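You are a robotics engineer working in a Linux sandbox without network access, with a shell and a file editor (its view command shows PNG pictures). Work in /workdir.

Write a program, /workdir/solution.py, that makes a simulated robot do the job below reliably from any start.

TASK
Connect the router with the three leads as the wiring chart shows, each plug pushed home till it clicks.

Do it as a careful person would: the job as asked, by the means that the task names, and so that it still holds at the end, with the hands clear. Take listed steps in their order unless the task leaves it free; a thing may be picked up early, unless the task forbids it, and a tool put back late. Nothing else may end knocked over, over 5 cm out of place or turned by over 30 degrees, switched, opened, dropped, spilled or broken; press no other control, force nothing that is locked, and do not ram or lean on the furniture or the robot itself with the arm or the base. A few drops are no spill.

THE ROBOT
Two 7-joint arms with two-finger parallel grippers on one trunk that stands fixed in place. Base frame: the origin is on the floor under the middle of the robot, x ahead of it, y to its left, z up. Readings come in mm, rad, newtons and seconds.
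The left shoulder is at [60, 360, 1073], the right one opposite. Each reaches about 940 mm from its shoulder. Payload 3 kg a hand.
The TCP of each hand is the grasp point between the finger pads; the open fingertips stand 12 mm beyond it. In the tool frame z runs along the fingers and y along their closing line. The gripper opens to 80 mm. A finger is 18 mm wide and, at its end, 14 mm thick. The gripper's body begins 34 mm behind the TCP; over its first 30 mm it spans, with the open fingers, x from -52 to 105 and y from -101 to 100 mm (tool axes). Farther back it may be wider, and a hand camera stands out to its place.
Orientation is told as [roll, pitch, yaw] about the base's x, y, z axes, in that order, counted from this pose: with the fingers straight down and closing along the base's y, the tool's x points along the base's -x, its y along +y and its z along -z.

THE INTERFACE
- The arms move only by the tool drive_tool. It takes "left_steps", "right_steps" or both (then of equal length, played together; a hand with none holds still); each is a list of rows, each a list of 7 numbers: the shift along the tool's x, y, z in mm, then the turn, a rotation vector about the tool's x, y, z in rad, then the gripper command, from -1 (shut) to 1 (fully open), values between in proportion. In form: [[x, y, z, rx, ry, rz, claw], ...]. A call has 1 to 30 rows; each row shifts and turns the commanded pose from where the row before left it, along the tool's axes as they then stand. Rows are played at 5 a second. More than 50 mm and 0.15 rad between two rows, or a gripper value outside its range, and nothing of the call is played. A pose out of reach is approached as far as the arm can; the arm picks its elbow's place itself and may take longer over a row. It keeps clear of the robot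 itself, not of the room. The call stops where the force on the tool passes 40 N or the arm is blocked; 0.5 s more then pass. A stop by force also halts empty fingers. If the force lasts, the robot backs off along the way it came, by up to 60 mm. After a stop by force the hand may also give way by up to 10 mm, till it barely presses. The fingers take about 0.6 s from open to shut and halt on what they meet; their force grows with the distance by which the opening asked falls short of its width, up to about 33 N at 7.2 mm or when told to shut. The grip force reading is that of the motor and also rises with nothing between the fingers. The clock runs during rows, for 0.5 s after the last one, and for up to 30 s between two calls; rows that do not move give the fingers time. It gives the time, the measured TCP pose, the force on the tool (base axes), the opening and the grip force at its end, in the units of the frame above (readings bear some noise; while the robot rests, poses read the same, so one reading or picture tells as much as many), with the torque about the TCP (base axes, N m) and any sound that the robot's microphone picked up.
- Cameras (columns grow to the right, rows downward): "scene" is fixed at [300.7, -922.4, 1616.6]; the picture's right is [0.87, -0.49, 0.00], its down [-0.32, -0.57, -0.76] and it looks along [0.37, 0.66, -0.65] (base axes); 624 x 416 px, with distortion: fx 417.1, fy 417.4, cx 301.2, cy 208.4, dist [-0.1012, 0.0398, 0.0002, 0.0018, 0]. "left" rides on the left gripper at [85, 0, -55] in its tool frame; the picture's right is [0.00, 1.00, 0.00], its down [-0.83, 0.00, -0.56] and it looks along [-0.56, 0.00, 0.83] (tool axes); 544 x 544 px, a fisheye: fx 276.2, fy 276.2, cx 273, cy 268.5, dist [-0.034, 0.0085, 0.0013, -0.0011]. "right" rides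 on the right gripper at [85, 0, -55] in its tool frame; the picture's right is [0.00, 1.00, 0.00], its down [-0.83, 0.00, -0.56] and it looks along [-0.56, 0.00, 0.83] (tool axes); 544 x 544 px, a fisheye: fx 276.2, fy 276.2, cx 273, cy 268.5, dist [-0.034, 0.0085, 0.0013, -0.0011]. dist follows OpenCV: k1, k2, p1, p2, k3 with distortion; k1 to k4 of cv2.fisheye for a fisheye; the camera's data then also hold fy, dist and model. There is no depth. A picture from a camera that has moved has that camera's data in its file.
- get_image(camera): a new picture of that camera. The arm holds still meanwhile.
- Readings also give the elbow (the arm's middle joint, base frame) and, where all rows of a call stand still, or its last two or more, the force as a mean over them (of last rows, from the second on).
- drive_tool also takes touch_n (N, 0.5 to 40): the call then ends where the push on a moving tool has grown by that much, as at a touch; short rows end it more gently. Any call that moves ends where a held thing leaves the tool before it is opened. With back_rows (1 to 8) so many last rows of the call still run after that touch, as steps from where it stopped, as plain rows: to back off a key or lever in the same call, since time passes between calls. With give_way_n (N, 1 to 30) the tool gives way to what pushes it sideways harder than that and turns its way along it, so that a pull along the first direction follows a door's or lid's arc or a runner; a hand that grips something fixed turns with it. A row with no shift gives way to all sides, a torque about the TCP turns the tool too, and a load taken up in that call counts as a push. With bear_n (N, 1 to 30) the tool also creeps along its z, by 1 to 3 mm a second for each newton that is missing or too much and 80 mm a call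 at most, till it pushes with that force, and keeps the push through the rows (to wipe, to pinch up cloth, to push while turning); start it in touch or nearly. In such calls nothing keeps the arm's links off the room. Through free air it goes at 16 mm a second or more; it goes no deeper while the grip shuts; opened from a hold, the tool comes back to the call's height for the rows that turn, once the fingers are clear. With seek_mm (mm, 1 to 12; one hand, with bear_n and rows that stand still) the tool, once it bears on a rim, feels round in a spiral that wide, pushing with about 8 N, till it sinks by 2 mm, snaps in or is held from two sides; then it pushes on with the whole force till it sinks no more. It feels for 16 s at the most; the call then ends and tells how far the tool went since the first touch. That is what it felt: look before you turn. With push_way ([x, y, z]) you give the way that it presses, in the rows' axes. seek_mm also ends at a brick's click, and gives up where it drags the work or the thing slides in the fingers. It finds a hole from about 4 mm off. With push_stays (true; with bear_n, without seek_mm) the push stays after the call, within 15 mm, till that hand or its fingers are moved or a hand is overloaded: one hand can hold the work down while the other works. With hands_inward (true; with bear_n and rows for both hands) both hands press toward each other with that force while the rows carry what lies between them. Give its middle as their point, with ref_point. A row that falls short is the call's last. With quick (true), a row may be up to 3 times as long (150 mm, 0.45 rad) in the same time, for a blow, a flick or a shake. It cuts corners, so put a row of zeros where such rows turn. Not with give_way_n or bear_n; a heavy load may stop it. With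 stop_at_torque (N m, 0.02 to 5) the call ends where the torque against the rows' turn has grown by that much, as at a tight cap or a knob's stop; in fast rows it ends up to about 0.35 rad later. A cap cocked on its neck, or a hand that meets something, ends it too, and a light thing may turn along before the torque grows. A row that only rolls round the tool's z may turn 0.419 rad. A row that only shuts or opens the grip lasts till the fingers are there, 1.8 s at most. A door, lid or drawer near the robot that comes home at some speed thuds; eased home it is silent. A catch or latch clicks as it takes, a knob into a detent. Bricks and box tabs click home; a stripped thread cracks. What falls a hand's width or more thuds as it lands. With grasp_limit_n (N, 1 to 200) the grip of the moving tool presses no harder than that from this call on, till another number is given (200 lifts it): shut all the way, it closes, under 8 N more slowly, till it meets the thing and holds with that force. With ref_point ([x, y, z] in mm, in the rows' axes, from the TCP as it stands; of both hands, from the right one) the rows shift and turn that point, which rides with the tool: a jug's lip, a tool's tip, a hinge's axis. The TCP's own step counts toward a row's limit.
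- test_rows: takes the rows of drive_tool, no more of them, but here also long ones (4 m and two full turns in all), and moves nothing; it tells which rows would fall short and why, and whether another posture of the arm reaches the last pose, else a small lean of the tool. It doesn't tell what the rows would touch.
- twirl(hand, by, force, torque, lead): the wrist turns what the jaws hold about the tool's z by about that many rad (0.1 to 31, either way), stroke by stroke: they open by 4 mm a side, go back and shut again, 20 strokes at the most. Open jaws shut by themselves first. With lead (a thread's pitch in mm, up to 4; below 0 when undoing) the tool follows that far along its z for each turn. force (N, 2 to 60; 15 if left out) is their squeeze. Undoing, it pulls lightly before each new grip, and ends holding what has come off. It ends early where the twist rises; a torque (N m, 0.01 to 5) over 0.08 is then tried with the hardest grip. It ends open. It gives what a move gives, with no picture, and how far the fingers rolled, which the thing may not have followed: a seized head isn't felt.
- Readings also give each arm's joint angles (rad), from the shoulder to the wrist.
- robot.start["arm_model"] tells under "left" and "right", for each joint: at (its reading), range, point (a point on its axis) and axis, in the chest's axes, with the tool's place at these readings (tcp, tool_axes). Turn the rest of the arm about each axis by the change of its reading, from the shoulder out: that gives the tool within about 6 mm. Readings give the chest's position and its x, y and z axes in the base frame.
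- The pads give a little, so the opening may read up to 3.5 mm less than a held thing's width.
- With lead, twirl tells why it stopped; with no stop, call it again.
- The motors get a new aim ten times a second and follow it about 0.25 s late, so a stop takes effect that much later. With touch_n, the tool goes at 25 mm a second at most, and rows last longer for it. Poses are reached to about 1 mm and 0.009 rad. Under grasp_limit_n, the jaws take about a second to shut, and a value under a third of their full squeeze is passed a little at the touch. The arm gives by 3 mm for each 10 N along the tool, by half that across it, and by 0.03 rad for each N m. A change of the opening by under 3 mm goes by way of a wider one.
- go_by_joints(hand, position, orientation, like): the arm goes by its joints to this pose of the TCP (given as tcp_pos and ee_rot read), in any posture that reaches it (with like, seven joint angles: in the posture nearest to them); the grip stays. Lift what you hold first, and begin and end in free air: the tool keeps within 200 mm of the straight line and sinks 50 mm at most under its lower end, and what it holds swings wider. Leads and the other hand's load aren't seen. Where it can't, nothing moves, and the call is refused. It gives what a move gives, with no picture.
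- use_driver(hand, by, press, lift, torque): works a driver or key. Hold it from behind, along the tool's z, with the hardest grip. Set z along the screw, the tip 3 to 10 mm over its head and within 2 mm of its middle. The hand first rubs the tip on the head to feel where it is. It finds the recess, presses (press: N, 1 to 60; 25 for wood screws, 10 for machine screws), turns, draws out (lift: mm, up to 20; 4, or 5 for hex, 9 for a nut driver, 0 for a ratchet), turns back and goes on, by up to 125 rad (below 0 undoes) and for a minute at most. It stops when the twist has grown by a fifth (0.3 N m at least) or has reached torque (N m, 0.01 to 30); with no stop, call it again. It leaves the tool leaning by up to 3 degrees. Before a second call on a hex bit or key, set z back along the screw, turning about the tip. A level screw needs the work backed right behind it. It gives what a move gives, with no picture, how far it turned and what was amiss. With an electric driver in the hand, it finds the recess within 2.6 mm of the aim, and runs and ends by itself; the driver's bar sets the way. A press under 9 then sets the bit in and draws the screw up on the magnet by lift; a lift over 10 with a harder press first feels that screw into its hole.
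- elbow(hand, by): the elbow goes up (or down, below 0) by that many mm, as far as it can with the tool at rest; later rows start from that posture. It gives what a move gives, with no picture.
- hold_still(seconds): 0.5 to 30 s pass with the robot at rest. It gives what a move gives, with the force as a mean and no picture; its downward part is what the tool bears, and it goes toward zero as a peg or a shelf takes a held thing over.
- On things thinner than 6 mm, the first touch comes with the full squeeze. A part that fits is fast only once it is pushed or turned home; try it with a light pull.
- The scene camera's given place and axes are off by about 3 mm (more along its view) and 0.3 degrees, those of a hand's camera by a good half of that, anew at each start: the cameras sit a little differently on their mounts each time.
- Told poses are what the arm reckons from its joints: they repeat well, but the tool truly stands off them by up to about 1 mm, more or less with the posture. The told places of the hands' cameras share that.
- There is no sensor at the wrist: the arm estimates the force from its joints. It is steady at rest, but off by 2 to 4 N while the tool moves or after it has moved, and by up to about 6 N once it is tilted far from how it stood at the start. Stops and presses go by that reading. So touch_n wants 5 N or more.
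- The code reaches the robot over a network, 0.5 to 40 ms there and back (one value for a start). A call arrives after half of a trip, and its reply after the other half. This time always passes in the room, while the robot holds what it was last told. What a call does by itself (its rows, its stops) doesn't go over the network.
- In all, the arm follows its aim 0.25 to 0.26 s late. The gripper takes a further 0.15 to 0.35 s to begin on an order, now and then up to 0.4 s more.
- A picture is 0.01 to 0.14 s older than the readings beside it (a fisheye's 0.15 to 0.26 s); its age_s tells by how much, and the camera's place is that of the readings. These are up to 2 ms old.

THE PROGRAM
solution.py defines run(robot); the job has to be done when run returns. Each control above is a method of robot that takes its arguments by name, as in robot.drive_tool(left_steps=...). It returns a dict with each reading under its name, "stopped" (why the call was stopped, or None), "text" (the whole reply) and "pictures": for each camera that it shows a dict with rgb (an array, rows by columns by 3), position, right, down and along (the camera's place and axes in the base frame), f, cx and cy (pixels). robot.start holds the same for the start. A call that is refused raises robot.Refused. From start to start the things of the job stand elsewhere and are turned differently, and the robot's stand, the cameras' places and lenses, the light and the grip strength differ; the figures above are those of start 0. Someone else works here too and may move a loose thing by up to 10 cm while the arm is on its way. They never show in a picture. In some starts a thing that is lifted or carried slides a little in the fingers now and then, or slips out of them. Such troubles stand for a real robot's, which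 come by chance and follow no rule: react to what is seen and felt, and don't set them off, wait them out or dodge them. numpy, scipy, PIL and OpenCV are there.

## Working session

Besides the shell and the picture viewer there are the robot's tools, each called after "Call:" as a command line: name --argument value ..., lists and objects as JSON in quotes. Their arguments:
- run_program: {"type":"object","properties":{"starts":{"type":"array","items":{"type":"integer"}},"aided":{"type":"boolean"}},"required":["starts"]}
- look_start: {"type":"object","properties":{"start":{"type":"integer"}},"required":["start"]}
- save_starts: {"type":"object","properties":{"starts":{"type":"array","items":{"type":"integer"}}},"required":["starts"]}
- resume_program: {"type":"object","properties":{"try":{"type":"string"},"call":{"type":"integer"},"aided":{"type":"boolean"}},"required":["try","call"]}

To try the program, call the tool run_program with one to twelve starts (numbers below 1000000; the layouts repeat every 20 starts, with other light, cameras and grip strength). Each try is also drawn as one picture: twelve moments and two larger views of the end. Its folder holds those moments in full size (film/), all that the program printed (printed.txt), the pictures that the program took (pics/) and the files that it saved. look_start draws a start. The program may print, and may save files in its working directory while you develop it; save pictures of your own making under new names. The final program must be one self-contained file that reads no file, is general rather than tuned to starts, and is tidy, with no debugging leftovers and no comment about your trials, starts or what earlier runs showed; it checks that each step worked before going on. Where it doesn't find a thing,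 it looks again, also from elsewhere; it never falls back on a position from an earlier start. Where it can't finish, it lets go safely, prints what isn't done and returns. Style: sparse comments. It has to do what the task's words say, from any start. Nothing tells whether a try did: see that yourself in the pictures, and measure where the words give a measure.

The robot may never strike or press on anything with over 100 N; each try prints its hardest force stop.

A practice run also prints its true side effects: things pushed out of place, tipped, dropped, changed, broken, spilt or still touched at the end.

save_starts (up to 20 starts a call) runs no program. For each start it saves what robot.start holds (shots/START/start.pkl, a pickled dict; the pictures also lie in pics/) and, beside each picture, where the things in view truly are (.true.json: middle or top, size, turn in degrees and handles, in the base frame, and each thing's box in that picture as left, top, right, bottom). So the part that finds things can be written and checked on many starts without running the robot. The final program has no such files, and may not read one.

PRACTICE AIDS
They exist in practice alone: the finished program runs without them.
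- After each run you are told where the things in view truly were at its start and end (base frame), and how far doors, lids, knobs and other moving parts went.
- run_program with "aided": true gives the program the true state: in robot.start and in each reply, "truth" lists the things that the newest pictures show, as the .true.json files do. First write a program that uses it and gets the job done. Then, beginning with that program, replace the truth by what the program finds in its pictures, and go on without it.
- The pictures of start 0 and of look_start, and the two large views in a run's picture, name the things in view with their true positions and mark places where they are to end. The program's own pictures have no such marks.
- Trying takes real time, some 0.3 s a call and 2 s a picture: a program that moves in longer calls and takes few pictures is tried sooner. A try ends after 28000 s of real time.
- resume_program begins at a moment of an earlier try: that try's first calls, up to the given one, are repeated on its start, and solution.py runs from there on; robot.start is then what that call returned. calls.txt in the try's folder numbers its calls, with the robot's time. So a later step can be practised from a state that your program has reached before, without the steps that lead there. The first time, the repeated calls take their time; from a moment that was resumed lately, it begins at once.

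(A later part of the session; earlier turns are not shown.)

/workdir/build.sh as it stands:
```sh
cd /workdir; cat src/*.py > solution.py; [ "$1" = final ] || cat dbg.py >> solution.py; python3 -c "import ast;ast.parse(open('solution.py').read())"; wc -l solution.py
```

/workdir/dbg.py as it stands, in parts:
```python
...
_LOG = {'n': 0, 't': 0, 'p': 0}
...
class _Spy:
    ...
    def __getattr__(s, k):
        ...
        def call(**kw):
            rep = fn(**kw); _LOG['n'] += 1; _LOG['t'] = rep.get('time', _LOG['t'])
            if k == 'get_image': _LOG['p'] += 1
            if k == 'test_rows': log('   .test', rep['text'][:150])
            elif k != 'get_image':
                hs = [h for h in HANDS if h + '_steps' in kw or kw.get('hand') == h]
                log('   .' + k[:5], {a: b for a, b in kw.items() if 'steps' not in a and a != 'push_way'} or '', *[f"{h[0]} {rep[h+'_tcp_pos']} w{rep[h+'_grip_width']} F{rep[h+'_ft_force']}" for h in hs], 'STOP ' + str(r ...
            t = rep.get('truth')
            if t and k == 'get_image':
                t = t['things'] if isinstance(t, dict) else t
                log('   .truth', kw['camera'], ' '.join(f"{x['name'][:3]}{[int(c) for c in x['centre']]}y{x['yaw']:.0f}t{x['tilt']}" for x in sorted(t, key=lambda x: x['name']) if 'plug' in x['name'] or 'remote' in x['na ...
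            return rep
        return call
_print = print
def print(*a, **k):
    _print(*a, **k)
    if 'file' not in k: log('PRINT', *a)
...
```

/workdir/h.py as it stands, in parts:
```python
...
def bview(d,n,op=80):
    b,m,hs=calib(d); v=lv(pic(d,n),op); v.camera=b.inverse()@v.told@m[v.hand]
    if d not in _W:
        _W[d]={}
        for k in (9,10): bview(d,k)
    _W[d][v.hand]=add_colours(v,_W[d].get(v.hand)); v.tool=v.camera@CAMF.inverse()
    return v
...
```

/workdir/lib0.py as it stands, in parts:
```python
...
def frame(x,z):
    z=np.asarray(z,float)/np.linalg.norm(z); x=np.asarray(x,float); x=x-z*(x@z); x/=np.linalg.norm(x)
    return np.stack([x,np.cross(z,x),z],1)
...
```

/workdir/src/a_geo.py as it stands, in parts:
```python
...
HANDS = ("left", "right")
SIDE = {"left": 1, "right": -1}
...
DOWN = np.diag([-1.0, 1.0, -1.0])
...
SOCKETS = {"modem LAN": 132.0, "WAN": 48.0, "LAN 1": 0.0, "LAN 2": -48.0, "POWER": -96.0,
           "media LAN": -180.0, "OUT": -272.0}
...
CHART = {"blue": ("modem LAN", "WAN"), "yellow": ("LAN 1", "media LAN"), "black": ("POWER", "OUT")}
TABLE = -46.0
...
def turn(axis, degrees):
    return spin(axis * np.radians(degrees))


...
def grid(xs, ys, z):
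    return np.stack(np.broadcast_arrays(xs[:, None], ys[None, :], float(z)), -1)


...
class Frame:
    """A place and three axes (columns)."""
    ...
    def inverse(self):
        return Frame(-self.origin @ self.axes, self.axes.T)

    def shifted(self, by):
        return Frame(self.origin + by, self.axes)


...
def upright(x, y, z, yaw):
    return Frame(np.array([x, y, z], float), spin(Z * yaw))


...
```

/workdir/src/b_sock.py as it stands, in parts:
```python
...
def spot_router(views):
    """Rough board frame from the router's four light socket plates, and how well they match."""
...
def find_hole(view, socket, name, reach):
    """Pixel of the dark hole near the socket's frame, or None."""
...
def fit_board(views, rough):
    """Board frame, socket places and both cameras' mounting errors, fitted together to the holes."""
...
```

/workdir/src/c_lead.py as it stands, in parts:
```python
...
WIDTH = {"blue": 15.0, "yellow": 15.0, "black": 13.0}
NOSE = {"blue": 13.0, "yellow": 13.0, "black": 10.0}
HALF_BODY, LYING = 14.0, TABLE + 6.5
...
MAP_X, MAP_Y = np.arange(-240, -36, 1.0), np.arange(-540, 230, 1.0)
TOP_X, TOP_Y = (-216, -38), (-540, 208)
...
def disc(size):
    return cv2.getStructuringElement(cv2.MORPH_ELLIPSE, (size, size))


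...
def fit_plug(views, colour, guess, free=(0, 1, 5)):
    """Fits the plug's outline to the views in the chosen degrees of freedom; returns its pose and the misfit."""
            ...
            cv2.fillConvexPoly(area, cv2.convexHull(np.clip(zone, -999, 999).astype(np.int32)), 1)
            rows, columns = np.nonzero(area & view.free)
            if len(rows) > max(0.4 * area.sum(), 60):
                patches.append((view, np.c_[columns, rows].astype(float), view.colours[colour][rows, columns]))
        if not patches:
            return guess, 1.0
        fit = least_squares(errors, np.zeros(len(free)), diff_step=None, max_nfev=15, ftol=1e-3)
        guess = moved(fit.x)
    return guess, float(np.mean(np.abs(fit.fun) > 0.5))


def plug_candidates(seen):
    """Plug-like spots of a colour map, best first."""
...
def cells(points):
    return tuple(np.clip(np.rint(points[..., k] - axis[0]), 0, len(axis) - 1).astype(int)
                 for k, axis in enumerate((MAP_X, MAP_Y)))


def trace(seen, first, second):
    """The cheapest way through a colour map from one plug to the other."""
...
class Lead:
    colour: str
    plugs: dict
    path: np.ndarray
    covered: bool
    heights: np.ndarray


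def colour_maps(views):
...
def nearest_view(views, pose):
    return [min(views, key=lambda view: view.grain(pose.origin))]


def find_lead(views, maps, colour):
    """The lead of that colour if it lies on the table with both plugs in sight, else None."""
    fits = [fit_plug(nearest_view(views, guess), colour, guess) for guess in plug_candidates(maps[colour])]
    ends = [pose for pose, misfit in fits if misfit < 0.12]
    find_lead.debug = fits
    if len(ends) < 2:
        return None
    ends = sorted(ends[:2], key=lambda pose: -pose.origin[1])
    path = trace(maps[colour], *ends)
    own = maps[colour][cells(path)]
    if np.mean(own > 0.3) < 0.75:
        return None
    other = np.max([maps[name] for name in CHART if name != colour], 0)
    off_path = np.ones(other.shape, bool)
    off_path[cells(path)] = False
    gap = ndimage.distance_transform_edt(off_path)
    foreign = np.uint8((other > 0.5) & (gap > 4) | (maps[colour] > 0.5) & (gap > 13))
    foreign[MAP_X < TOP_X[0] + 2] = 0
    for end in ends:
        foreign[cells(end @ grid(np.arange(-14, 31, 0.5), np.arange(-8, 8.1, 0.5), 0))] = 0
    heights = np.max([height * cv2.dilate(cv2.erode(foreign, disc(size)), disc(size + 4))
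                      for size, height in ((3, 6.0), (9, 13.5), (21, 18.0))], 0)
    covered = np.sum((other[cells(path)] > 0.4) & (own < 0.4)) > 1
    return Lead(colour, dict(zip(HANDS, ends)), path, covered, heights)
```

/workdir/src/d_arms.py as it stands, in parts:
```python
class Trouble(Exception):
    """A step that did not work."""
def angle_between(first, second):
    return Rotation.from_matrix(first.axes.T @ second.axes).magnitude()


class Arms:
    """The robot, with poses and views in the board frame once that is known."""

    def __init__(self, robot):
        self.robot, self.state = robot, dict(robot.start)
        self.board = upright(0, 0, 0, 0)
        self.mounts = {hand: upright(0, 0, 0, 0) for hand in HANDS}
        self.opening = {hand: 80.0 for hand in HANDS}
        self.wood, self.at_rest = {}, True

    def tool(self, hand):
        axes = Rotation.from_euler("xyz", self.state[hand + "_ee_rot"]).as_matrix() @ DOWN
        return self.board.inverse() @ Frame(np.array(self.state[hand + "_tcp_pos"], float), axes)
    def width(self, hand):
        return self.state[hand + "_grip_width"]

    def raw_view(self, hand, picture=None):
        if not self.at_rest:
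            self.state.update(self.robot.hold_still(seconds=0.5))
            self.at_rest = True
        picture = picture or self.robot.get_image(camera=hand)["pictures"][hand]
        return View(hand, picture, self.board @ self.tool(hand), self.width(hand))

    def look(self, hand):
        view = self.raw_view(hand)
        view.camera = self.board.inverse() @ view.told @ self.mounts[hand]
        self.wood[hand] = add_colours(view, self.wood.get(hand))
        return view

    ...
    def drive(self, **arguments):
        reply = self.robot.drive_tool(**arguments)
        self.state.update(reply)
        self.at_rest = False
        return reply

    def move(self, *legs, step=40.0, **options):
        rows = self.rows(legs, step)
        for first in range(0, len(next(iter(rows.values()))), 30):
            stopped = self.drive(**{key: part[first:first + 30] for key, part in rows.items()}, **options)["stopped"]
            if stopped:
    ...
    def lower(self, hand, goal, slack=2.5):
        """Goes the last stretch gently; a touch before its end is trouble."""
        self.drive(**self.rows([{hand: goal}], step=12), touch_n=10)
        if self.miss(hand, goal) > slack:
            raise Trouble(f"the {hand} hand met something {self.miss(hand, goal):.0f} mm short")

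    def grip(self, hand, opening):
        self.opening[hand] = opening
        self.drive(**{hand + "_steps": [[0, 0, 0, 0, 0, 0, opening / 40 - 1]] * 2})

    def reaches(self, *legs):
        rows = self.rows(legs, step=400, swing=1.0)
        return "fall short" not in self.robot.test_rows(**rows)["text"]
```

View /workdir/v/a.jpg

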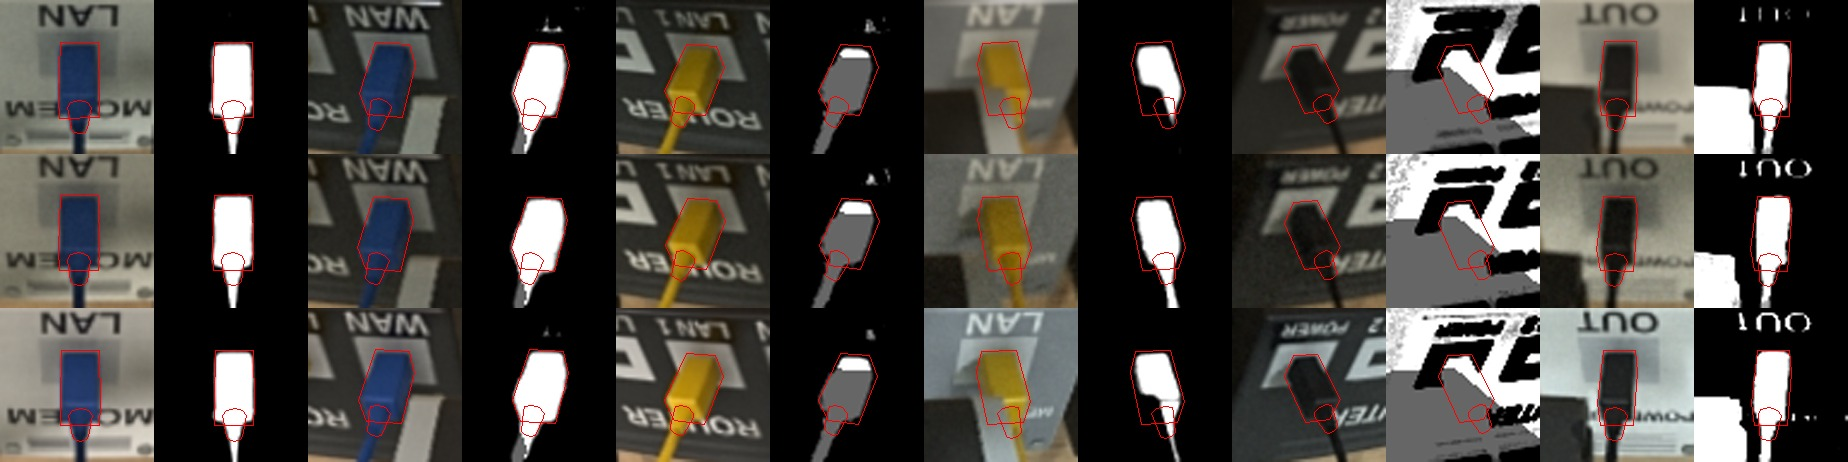

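```bash
cd /workdir && cp -r src src_v1 && python3 - <<'E'
s=open('src/c_lead.py').read()
s=s.replace('''    path: np.ndarray
    covered: bool
''','''    path: np.ndarray
    whole: bool
    covered: bool
''')
i=s.index('def find_lead')
s=s[:i]+'''def obstacles(foreign, ends):
    """Height map of what is in the way, guessed from its breadth."""
    foreign = np.uint8(foreign)
    foreign[MAP_X < TOP_X[0] + 2] = 0
    for end in ends:
        foreign[cells(end @ grid(np.arange(-14, 31, 0.5), np.arange(-8, 8.1, 0.5), 0))] = 0
    return np.max([height * cv2.dilate(cv2.erode(foreign, disc(size)), disc(size + 4))
                   for size, height in ((3, 6.0), (9, 13.5), (21, 18.0))], 0)


def find_lead(views, maps, colour):
    """What lies on the table of that lead; it is whole if both plugs lie there, pointing outwards."""
    fits = [fit_plug(nearest_view(views, guess), colour, guess) for guess in plug_candidates(maps[colour])]
    ends = sorted([pose for pose, misfit in fits if misfit < 0.13][:2], key=lambda pose: -pose.origin[1])
    hands = HANDS[1:] if len(ends) == 1 and ends[0].origin[1] < -60 else HANDS
    plugs = dict(zip(hands, ends))
    other = np.max([maps[name] for name in CHART if name != colour], 0)
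    if len(ends) == 2 and all(SIDE[hand] * plug.axes[1, 0] > 0.5 for hand, plug in plugs.items()):
        path = trace(maps[colour], *ends)
        own = maps[colour][cells(path)]
        off_path = np.ones(other.shape, bool)
        off_path[cells(path)] = False
        gap = ndimage.distance_transform_edt(off_path)
        if np.mean(own > 0.3) > 0.7:
            covered = np.sum((other[cells(path)] > 0.4) & (own < 0.4)) > 1
            foreign = (other > 0.5) & (gap > 4) | (maps[colour] > 0.5) & (gap > 13)
            return Lead(colour, plugs, path, True, covered, obstacles(foreign, ends))
    return Lead(colour, plugs, np.zeros((0, 3)), False, False, obstacles(other > 0.5, ends))


'''
s=s.replace('''    return guess, float(np.mean(np.abs(fit.fun) > 0.5))''','''    return guess, np.mean(np.abs(fit.fun) > 0.5) if np.abs(fit.x).max() < 5 else 1.0''')
open('src/c_lead.py','w').write(s)

s=open('src/d_arms.py').read()
s=s.replace('''        self.wood, self.at_rest = {}, True
''','''        self.held, self.wood, self.at_rest = {}, {}, True
''').replace('''once that is known."""''','''once that is known.

    `held` gives, for each hand with a plug, the tool's pose in that plug's frame.
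    """''')
s=s.replace('''        self.at_rest = False
        return reply
''','''        self.at_rest = False
        for hand in list(self.held):
            if self.width(hand) < 10.5:
                self.let_go(hand)
                raise Trouble(f"the plug slipped out of the {hand} hand")
        return reply
''')
i=s.index('    def reaches')
s=s[:i]+'''    def take(self, hand, plug, width):
        self.grip(hand, 0.0)
        if abs(self.width(hand) - width + 0.7) > 1.2:
            self.let_go(hand)
            raise Trouble(f"the {hand} hand did not get the plug squarely")
        self.held[hand] = plug.inverse() @ self.tool(hand)

    def let_go(self, hand):
        self.held.pop(hand, None)
        self.grip(hand, 26.0)

    def reaches(self, hand, *poses):
        rows = self.rows([{hand: pose} for pose in poses], step=400, swing=1.0)
        return "short" not in self.robot.test_rows(**rows)["text"]


'''
open('src/d_arms.py','w').write(s)
E
cat > src/e_plan.py <<'E'
def slanted(degrees):
    """Tool axes over a plug that points along x: fingers leaning towards the nose, camera over the nose."""
    return turn(Y, -degrees) @ np.diag([1.0, -1.0, -1.0])


def heading(pose):
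    return np.arctan2(pose.axes[1, 0], pose.axes[0, 0])


def facing(x, y, z, yaw=0, pitch=0):
    return Frame(np.array([x, y, z], float), turn(Z, yaw) @ turn(Y, -pitch) @ DOWN)


def backed(tool, by):
    return tool @ upright(0, 0, -by, 0)


def raised(tool, by=0):
    """A nearly upright pose over a tool at the table; it leaves room for the other hand."""
    return upright(*tool.origin, heading(tool)) @ Frame(np.array([-10.0, 0, 25 + by]), slanted(5))


def squared(hand, x, y):
    return upright(x, y, LYING, SIDE[hand] * np.pi / 2)


def footprint(plug, back=-24):
    return plug @ grid(np.arange(back, 28, 3.0), np.array([-7.0, 0, 7.0]), 0)


# Tool poses in the plug's frame. OFFER and HALF each cover half of the body, so one hand can pass it to the other.
ABOUT = upright(0, 0, 0, np.pi)
GRASP = Frame(np.array([-4.0, 0, 10.0]), slanted(42))
PINCH = Frame(np.array([0, 0, 12.4]), slanted(0))
HALF = Frame(np.array([-8.0, 0, 12.0]), slanted(42))
OFFER = ABOUT @ HALF
# The shut hand as a rake, in the frame of the fingertips' near edge.
RAKE = Frame(turn(Y, -20) @ DOWN @ [-9, 0, -11.8], turn(Y, -20) @ DOWN)
PALM = np.array([[x, y, z] for x in (-32, 32) for y in np.linspace(-104, 104, 27) for z in (-35, -60, -95)])
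FINGER = np.array([[x, y, z] for x in np.linspace(-9, 9, 10) for y in np.linspace(0, 14, 8) for z in (11.8, 5, -3)])
PLAY, FRONT = 10.0, -200.0
FAR_END = {"left": squared("left", -164, 160), "right": squared("right", -164, -350)}


class Planner:
    """Works out where a hand has room at a lying lead, and how to make room."""

    def __init__(self, lead, holds, filled):
        self.lead, self.holds = lead, holds
        self.arches = [(SOCKETS[second] - 40, SOCKETS[first] + 40) for first, second in CHART.values()
                       if first in filled or second in filled]

    def room(self, tool, opening):
        """The least height of fingers and palm over what lies or stands under them."""
        finger = FINGER + Y * opening / 2
        points = tool @ np.r_[PALM, finger, finger * [1, -1, 1]]
        x, y, z = points.T
        row = (y > -322) & (y < 182)
        under = [self.lead.heights[cells(points)], 11 * (row & (x > -39.5)), 49 * (row & (x > -34))]
        under += [250 * ((x > -11) & (y > low) & (y < high)) for low, high in self.arches]
        return (z - TABLE - np.max(under, 0)).min()

    def fits(self, tool):
        return self.room(tool, WIDTH[self.lead.colour] + PLAY) >= 0

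    def cramped(self):
        return [hand for hand, plug in self.lead.plugs.items() if not self.fits(plug @ self.holds[hand])]

    def pinch(self, hand):
        """The hold from straight above that lets the wrist square the plug up, if there is room for it."""
        plug = self.lead.plugs[hand]
        hold = ABOUT @ PINCH if -90 < np.degrees(SIDE[hand] * heading(plug)) < 55 else PINCH
        return hold if self.fits(plug @ hold) else None

    def rake_spot(self, edge, highest):
        lift = max(0, 0.5 - self.room(edge @ RAKE, 0))
        return edge.shifted(Z * lift) if edge.origin[2] + lift <= TABLE + highest else None

    def stroke(self, hand, all_the_way=False):
        """Where the fingertips go down behind the plug or its cable, and how far they then draw it."""
        lead, plug = self.lead, self.lead.plugs[hand]
        yaw = heading(plug) % np.pi - np.pi / 2
        shifts = []
        for shift in np.arange(6, plug.origin[0] - FRONT + 1, 3.0):
            if shift > 8 and lead.heights[cells(footprint(plug, -30) - X * shift)].any():
                break
            if self.fits(squared(hand, plug.origin[0] - shift, plug.origin[1]) @ self.holds[hand]):
                shifts.append(shift)
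        if not shifts or abs(yaw) > 0.9:
            return None
        way = shifts[-1 if all_the_way else len(shifts) * 3 // 5] / 1.07
        for back in (14, 7, 0):
            behind = upright(*(plug @ (-X * back))[:2], TABLE + 3, yaw) @ upright(WIDTH[lead.colour] / 2 + 3, 0, 0, 0)
            if edge := self.rake_spot(behind, 8.5):
                return edge, way
        path = lead.path[::SIDE[hand]]
        for k in range(45, len(path) // 2, 3):
            if edge := self.rake_spot(upright(path[k - 16:k + 16, 0].max() + 6, path[k, 1], TABLE + 2, 0), 2.5):
                return edge, min(way + 4, 35.0)
        return None

    def place(self, hand, near, other=None):
        """The place with room for the grasp that is closest to `near` and keeps the span to the `other` plug."""
        def cost(place):
            spans = [np.linalg.norm(pose.origin - (other or pose).origin) for pose in (near, place)]
            return np.linalg.norm(place.origin - near.origin) + 2 * abs(spans[1] - np.clip(spans[0], 350, 378))

        places = [squared(hand, x, y) for x in np.arange(FRONT, -144, 4)
                  for y in near.origin[1] + np.arange(-80, 81, 8) if -385 < y < TOP_Y[1] - 25]
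        for place in sorted(places, key=cost):
            if not self.lead.heights[cells(footprint(place))].any() and all(
                    self.fits(place.shifted(X * dx) @ upright(0, 0, 0, yaw) @ self.holds[hand])
                    for dx, yaw in ((0, 0), (-4, 0), (4, 0), (0, 0.25), (0, -0.25))):
                return place
        return None


E
git mv 2>/dev/null; rm src/e_job.py; cat > src/f_job.py <<'E'
OTHER = dict(zip(HANDS, HANDS[::-1]))
ASIDE = {"left": facing(-180, 400, 170), "right": facing(-180, -480, 170)}
SURVEYS = ({"left": facing(-110, 130, 130), "right": facing(-110, -250, 130)},
           {"left": facing(-125, -10, 150), "right": facing(-125, -370, 150)})
INSPECTION = {"left": facing(-125, 80, 120, pitch=25), "right": facing(-125, -190, 120, pitch=25)}
CALIBRATION = (((-60, 20, 85), -50, 8), ((-90, 0, 100), 35, 25), ((-45, -60, 70), 0, 8))
BEFORE = np.array([-70.0, 0, 42.0])
ROUNDS = 40


class Job:
    def __init__(self, robot):
        self.arms = Arms(robot)
        self.holes, self.holds = {}, {}
        self.filled = {}
        self.setbacks = dict.fromkeys(CHART, 0)
        self.in_hand = None

    def todo(self):
        return [colour for colour, names in CHART.items() if not all(name in self.filled for name in names)]

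    def seated(self, name):
        return Frame(self.holes[name] + Z * HALF_BODY, np.array([-Z, -Y, -X]).T)

    def planner(self, lead):
        return Planner(lead, self.holds[lead.colour], self.filled)

    def locate_sockets(self):
        arms = self.arms
        views = [arms.raw_view(hand, arms.robot.start["pictures"][hand]) for hand in HANDS]
        for shift in (0, 130, -130, None):
            rough, score = spot_router(views)
            if score > 0.7:
                arms.board, views = rough, []
                for poses in [{hand: facing(x, -50 + SIDE[hand] * (180 + y), z, SIDE[hand] * yaw, pitch)
                               for hand in HANDS} for (x, y, z), yaw, pitch in CALIBRATION] + [SURVEYS[0]]:
                    arms.move(poses)
                    views += [arms.raw_view(hand) for hand in HANDS]
                if fit := fit_board(views, rough):
                    arms.board, arms.mounts, self.holes = fit
                    return
            if shift is not None:
                arms.board = upright(0, 0, 0, 0)
                arms.move({hand: facing(650, shift + SIDE[hand] * 170, 1080) for hand in HANDS})
                views = [arms.raw_view(hand) for hand in HANDS]
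        raise Trouble("the sockets were not found")

    def choose_holds(self):
        """A hand that cannot reach its socket holds its plug so that the other hand can take it over."""
        for colour, names in CHART.items():
            homes = {hand: self.seated(name) @ GRASP for hand, name in zip(HANDS, names)}
            self.holds[colour] = {hand: GRASP if self.arms.reaches(hand, home.shifted(BEFORE), home) else OFFER
                                  for hand, home in homes.items()}

    def survey(self):
        """The leads that are still to do, those on top and in front first."""
        arms, views = self.arms, []
        arms.opening = {hand: 80.0 for hand in HANDS}
        for poses in SURVEYS:
            arms.move(poses)
            views += [arms.look(hand) for hand in HANDS]
            maps = colour_maps(views)
            leads = [find_lead(views, maps, colour) for colour in self.todo()]
            if all(lead.whole for lead in leads):
                break
        return sorted(leads, key=lambda lead: (lead.covered, lead.path[:, 0].mean() if lead.whole else FRONT))

    def look_again(self, hand, colour, plug, within=6):
        """The plug's pose from a close look."""
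        view = self.arms.look(hand)
        pose, misfit = fit_plug([view], colour, plug)
        if misfit > 0.2:
            guesses = plug_candidates(colour_maps([view])[colour])
            guess = min(guesses, key=lambda guess: np.linalg.norm(guess.origin - plug.origin), default=plug)
            pose, misfit = fit_plug([view], colour, guess)
        log("look", hand, pose.origin, np.degrees(heading(pose)), misfit, "moved", pose.origin - plug.origin)
        if misfit > 0.2 or np.linalg.norm(pose.origin - plug.origin) > within or angle_between(pose, plug) > 0.6:
            raise Trouble(f"the {colour} plug is not where it was seen")
        return pose

    def rake(self, lead, strokes):
        """Draws plugs that lie too near the devices towards the front with the shut fingers."""
        arms = self.arms
        for hand in strokes:
            arms.opening[hand] = 0.0
        arms.move({**ASIDE, **{hand: (edge @ RAKE).shifted(Z * 45) for hand, (edge, _) in strokes.items()}})
        for hand, (edge, _) in strokes.items():
            plug = self.look_again(hand, lead.colour, lead.plugs[hand])
            arms.lower(hand, (edge @ RAKE).shifted(plug.origin - lead.plugs[hand].origin))
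        ends = {hand: upright(*(edge.origin - X * way), 0) @ RAKE for hand, (edge, way) in strokes.items()}
        arms.move(ends, step=15)
        back = {hand: end.shifted([6, 0, 2]) for hand, end in ends.items()}
        arms.move(back, {hand: pose.shifted(Z * 60) for hand, pose in back.items()})

    def lay(self, places):
        """Lays the held plugs on the table, one after the other."""
        arms = self.arms
        tools = {hand: place @ arms.held[hand] for hand, place in places.items()}
        arms.move({hand: raised(tool) for hand, tool in tools.items()}, step=25)
        for hand, tool in tools.items():
            arms.move({hand: tool.shifted(Z * 8)}, step=20)
            arms.lower(hand, tool.shifted(Z), slack=8)
            arms.let_go(hand)
            arms.move({hand: tool.shifted(Z * 18)}, {hand: raised(tool, 50)})

    def shift_plug(self, lead, hand, hold, place, *via):
        arms = self.arms
        arms.opening[hand] = WIDTH[lead.colour] + PLAY
        arms.move({**ASIDE, hand: (lead.plugs[hand] @ hold).shifted(Z * 45)})
        plug = self.look_again(hand, lead.colour, lead.plugs[hand])
        arms.lower(hand, plug @ hold)
        arms.take(hand, plug, WIDTH[lead.colour])
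        arms.move(*({hand: pose @ hold} for pose in (plug.shifted(Z * 25), *via)), step=20)
        self.lay({hand: place})

    def make_room(self, lead, others):
        """Moves a plug or two so that the lead comes nearer to being graspable; False if nothing helps."""
        planner = self.planner(lead)
        cramped = planner.cramped()
        places = {hand: place for hand in cramped if planner.pinch(hand)
                  and (place := planner.place(hand, lead.plugs[hand], lead.plugs[OTHER[hand]]))}
        strokes = {hand: stroke for hand in cramped if (stroke := planner.stroke(hand))
                   and not (hand in places and lead.plugs[hand].origin[0] < -140)}
        log("cramped", cramped, {hand: (edge.origin, way) for hand, (edge, way) in strokes.items()}, {hand: place.origin for hand, place in places.items()})
        if len(strokes) == 2 and strokes["left"][0].origin[1] - strokes["right"][0].origin[1] < 280:
            del strokes[min(strokes, key=lambda hand: strokes[hand][1])]
        if strokes:
            self.rake(lead, strokes)
            return True
        for hand, place in places.items():
            self.shift_plug(lead, hand, planner.pinch(hand), place)
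            return True
        for hand in cramped:
            for other in others:
                if other.whole and FRONT + 20 < other.plugs[hand].origin[0] < lead.plugs[hand].origin[0]:
                    if stroke := self.planner(other).stroke(hand, all_the_way=True):
                        log("clearing", other.colour, hand)
                        self.rake(other, {hand: stroke})
                        return True
        return False

    def stretch(self, lead):
        """Lifts a lead that lies badly by one plug and lays it out afresh; False if neither plug can be had."""
        planner = self.planner(lead)
        self.setbacks[lead.colour] += 1
        hands = list(lead.plugs)[::(-1) ** self.setbacks[lead.colour]]
        for hand in hands:
            if (hold := planner.pinch(hand)) and (place := planner.place(hand, FAR_END[hand])):
                log("stretch", lead.colour, hand, place.origin)
                self.shift_plug(lead, hand, hold, place, place.shifted([25, -140 * SIDE[hand], 260]))
                return True
        for hand in hands:
            if stroke := planner.stroke(hand):
                self.rake(lead, {hand: stroke})
                return True
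        return False

    def pick_up(self, lead):
        arms, colour, holds = self.arms, lead.colour, self.holds[lead.colour]
        order = sorted(HANDS, key=lambda hand: holds[hand] is OFFER)
        waiting = {order[1]: raised(lead.plugs[order[1]] @ holds[order[1]], 50)}
        for hand, within in zip(order, (6, 60)):
            arms.opening[hand] = WIDTH[colour] + PLAY
            arms.move({**waiting, hand: (lead.plugs[hand] @ holds[hand]).shifted(Z * 35)})
            plug = self.look_again(hand, colour, lead.plugs[hand], within)
            tool = plug @ holds[hand]
            if np.linalg.norm(plug.origin - lead.plugs[hand].origin) > 4 and not self.planner(lead).fits(tool):
                raise Trouble(f"there is no room to grasp the {colour} plug")
            arms.move({hand: tool.shifted(Z * 18)})
            arms.lower(hand, tool)
            arms.take(hand, plug, WIDTH[colour])
            clear = tool.shifted(Z * 30) if holds[hand] is OFFER else raised(tool)
            arms.move({hand: tool.shifted(Z * 10)}, {hand: clear}, step=20)
        return order

    def insert(self, hand, colour, name):
        """Pushes the held plug in till it clicks, feeling to either side in case it has slid in the fingers."""
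        arms = self.arms
        for offset in (0, -6, 5):
            home = self.seated(name).shifted(X * offset) @ arms.held[hand]
            arms.move({hand: home.shifted(Z * 28)})
            log("hold", hand, arms.width(hand), hold_fit(arms, hand, colour))
            arms.move({hand: home.shifted(Z * (NOSE[colour] + 7))})
            reply = arms.drive(**{hand + "_steps": [[0, 0, 0, 0, 0, 0, -1]] * 3}, bear_n=20, seek_mm=6,
                               push_way=(-Z @ arms.tool(hand).axes).tolist())
            log("insert", hand, name, offset, arms.tool(hand).origin - home.origin, reply.get("heard"), reply["stopped"][-60:] if "snap" not in str(reply.get("heard")) and reply["stopped"] else "")
            if "snap" in str(reply.get("heard")):
                self.filled[name] = hand
                arms.let_go(hand)
                arms.move({hand: backed(arms.tool(hand), 60)})
                return
            arms.move({hand: arms.tool(hand).shifted(Z * 14)}, step=8)
        raise Trouble(f"the {colour} plug did not click into {name}")

    def hand_over(self, colour, giver, plug):
        """The other hand takes the plug from the opposite side, fingertips to fingertips."""
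        arms, taker = self.arms, OTHER[giver]
        flipped = plug @ Frame(np.zeros(3), turn(X, 180))
        arms.opening[taker] = WIDTH[colour] + PLAY
        arms.move({taker: backed(flipped @ HALF, 260)})
        arms.move({giver: plug @ arms.held[giver], taker: backed(flipped @ HALF, 35)}, step=25)
        arms.lower(taker, flipped @ HALF)
        arms.take(taker, flipped, WIDTH[colour])
        arms.let_go(giver)
        arms.move({giver: backed(arms.tool(giver), 120)}, {giver: ASIDE[giver]})

    def connect(self, lead):
        arms, colour = self.arms, lead.colour
        first, second = self.pick_up(lead)
        names, side = dict(zip(HANDS, CHART[colour])), SIDE[first]
        along, passing = SOCKETS[names[first]], self.holds[colour][second] is OFFER
        offered = Frame(np.array([-165, along - side * 185, 100]), turn(Z, -side * 90) @ turn(Y, 48))
        waiting = (offered @ OFFER).shifted([0, -side * 50, -20]) if passing else Frame(
            np.array([-163, along - side * 258, 34]), turn(Z, -side * 114) @ slanted(-5))
        arms.move({first: (self.seated(names[first]) @ GRASP).shifted(BEFORE), second: waiting})
        self.insert(first, colour, names[first])
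        along = SOCKETS[names[second]]
        if passing:
            self.hand_over(colour, second, offered)
        else:
            arms.move({first: facing(-180, along + side * 380, 170, pitch=20)})
        hand = first if passing else second
        arms.move({hand: (self.seated(names[second]) @ GRASP).shifted(BEFORE)})
        self.insert(hand, colour, names[second])
        arms.move({hand: facing(-150, along + SIDE[hand] * 120, 130, pitch=20)})

    def take_back(self, lead):
        """Gets the lead back onto the table and the hands clear; a plug that is in alone is pulled first."""
        arms, colour = self.arms, lead.colour
        seated = {name: self.filled[name] for name in CHART[colour] if name in self.filled and colour in self.todo()}
        for hand in set(seated.values()) & set(arms.held):
            arms.let_go(hand)
        if free := [hand for hand in HANDS if hand not in arms.held]:
            arms.move({hand: backed(arms.tool(hand), 50) for hand in free}, {hand: ASIDE[hand] for hand in free})
        for name, hand in seated.items():
            tool = self.seated(name) @ GRASP
            arms.opening[hand] = WIDTH[colour] + PLAY
            arms.move({hand: backed(tool, 150)}, {hand: backed(tool, 35)})
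            arms.lower(hand, tool)
            del self.filled[name]
            arms.take(hand, self.seated(name), WIDTH[colour])
        for hand in list(arms.held):
            if (tool := arms.tool(hand)).origin[0] > -55:
                arms.move({hand: tool.shifted(Z * 28)}, step=8)
                arms.move({hand: tool.shifted(BEFORE)})
        if len(arms.held) == 2:
            self.lay(lead.plugs)
        for hand in list(arms.held):
            self.lay({hand: self.planner(lead).place(hand, FAR_END[hand]) or FAR_END[hand]})

    def inspect(self):
        """Forgets any socket whose hole still shows."""
        self.arms.move(INSPECTION)
        views = [self.arms.look(hand) for hand in HANDS]
        for name in list(self.filled):
            if any(find_hole(view, upright(*self.holes[name], 0), name, 3) is not None for view in views):
                print(f"{name} is empty again")
                del self.filled[name]

    def work_on(self, lead, others):
        """Takes the next step with the lead; False if there is none."""
        if any(name in self.filled for name in CHART[lead.colour]):
            self.take_back(lead)
            return True
        if not lead.whole or self.setbacks[lead.colour] % 3 == 2:
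            return self.stretch(lead)
        if self.planner(lead).cramped():
            return self.make_room(lead, others) or self.stretch(lead)
        self.connect(lead)
        return True

    def tidy_up(self):
        if self.in_hand:
            self.take_back(self.in_hand)
            self.in_hand = None

    def advance(self):
        """One step of the job; False if nothing more can be done."""
        self.tidy_up()
        if self.todo():
            leads = self.survey()
            log("leads", [(lead.colour, "whole" * lead.whole, "covered" * int(lead.covered), [np.r_[p.origin[:2], np.degrees(heading(p))] for p in lead.plugs.values()]) for lead in leads])
            for lead in leads:
                self.in_hand = lead
                worked = self.work_on(lead, [other for other in leads if other is not lead])
                self.in_hand = None
                if worked:
                    return True
            return any(lead.whole and self.setbacks[lead.colour] % 3 == 0 for lead in leads)
        self.inspect()
        return bool(self.todo())

    def run(self):
        troubles = (Trouble, self.arms.robot.Refused)
        try:
            self.locate_sockets()
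            self.choose_holds()
            log("board", self.arms.board.origin, [(c, h) for c in CHART for h in HANDS if self.holds[c][h] is OFFER])
            for _ in range(ROUNDS):
                try:
                    if not self.advance():
                        break
                except troubles as trouble:
                    print(f"Trying again: {trouble}")
                    if self.in_hand:
                        self.setbacks[self.in_hand.colour] += 1
            self.tidy_up()
        except troubles as trouble:
            print(f"Giving up: {trouble}")
            for hand in list(self.arms.held):
                self.arms.let_go(hand)
        for colour in self.todo():
            print(f"Not done: the {colour} lead from {CHART[colour][0]} to {CHART[colour][1]}")


def run(robot):
    Job(robot).run()
E
sed -i '/fit_board.debug/d' src/b_sock.py
python3 - <<'E'
s=open('/workdir/dbg.py').read()
s=s.replace("log('   .test', rep['text'][:150])","log('   .test', rep['text'][:300])")
s=s.replace("_print = print\n",'''def hold_fit(arms, hand, colour):
    if abs(arms.width(hand) - _LOG.get('w' + hand, 0)) < 0.25: return ''
    expected = arms.tool(hand) @ arms.held[hand].inverse()
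    pose, misfit = fit_plug([arms.look(hand)], colour, expected, free=(0, 1, 2, 4))
    off = expected.inverse() @ pose
    return off.origin, np.degrees(Rotation.from_matrix(off.axes).as_rotvec())[1].round(), round(float(misfit), 2)
_take = Arms.take
def _take2(s, hand, *a):
    _take(s, hand, *a); _LOG['w' + hand] = s.width(hand)
Arms.take = _take2
_print = print
''')
open('/workdir/dbg.py','w').write(s)
E
sh build.sh
cat > t20.py <<'E'
from h import *
import os
log=print
bad=0;n=0
for d in sorted(os.listdir('runs')):
    if d[:3]!='010': continue
    k=0
    for l in open(f'runs/{d}/log.txt'):
        m=re.search(r"p(\d+) leads",l)
        if not m or k>3: continue
        k+=1; p=int(m.group(1)); cols=re.findall(r"\('(\w+)', np\.(\w+)_",l)
        vs=[bview(d,p-1),bview(d,p)]; maps=colour_maps(vs)
        for c,cov in cols:
            L=find_lead(vs,maps,c); n+=1
            if not L.whole or str(bool(L.covered))!=cov: bad+=1; print(d,p,c,L.whole,L.covered,cov,len(L.plugs))
print(n,bad)
E
python3 t20.py
```

```text
970 solution.py
113 0
```

```bash
cd /workdir && python3 - <<'E'
s=open('src/f_job.py').read()
s=s.replace('''            return any(lead.whole and self.setbacks[lead.colour] % 3 == 0 for lead in leads)
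''','''            raise Trouble("no plug can be got at")
''').replace('''"""One step of the job; False if nothing more can be done."""''','''"""One step of the job; False once it is finished."""''')
open('src/f_job.py','w').write(s)
E
sh build.sh
```

```text
970 solution.py
```

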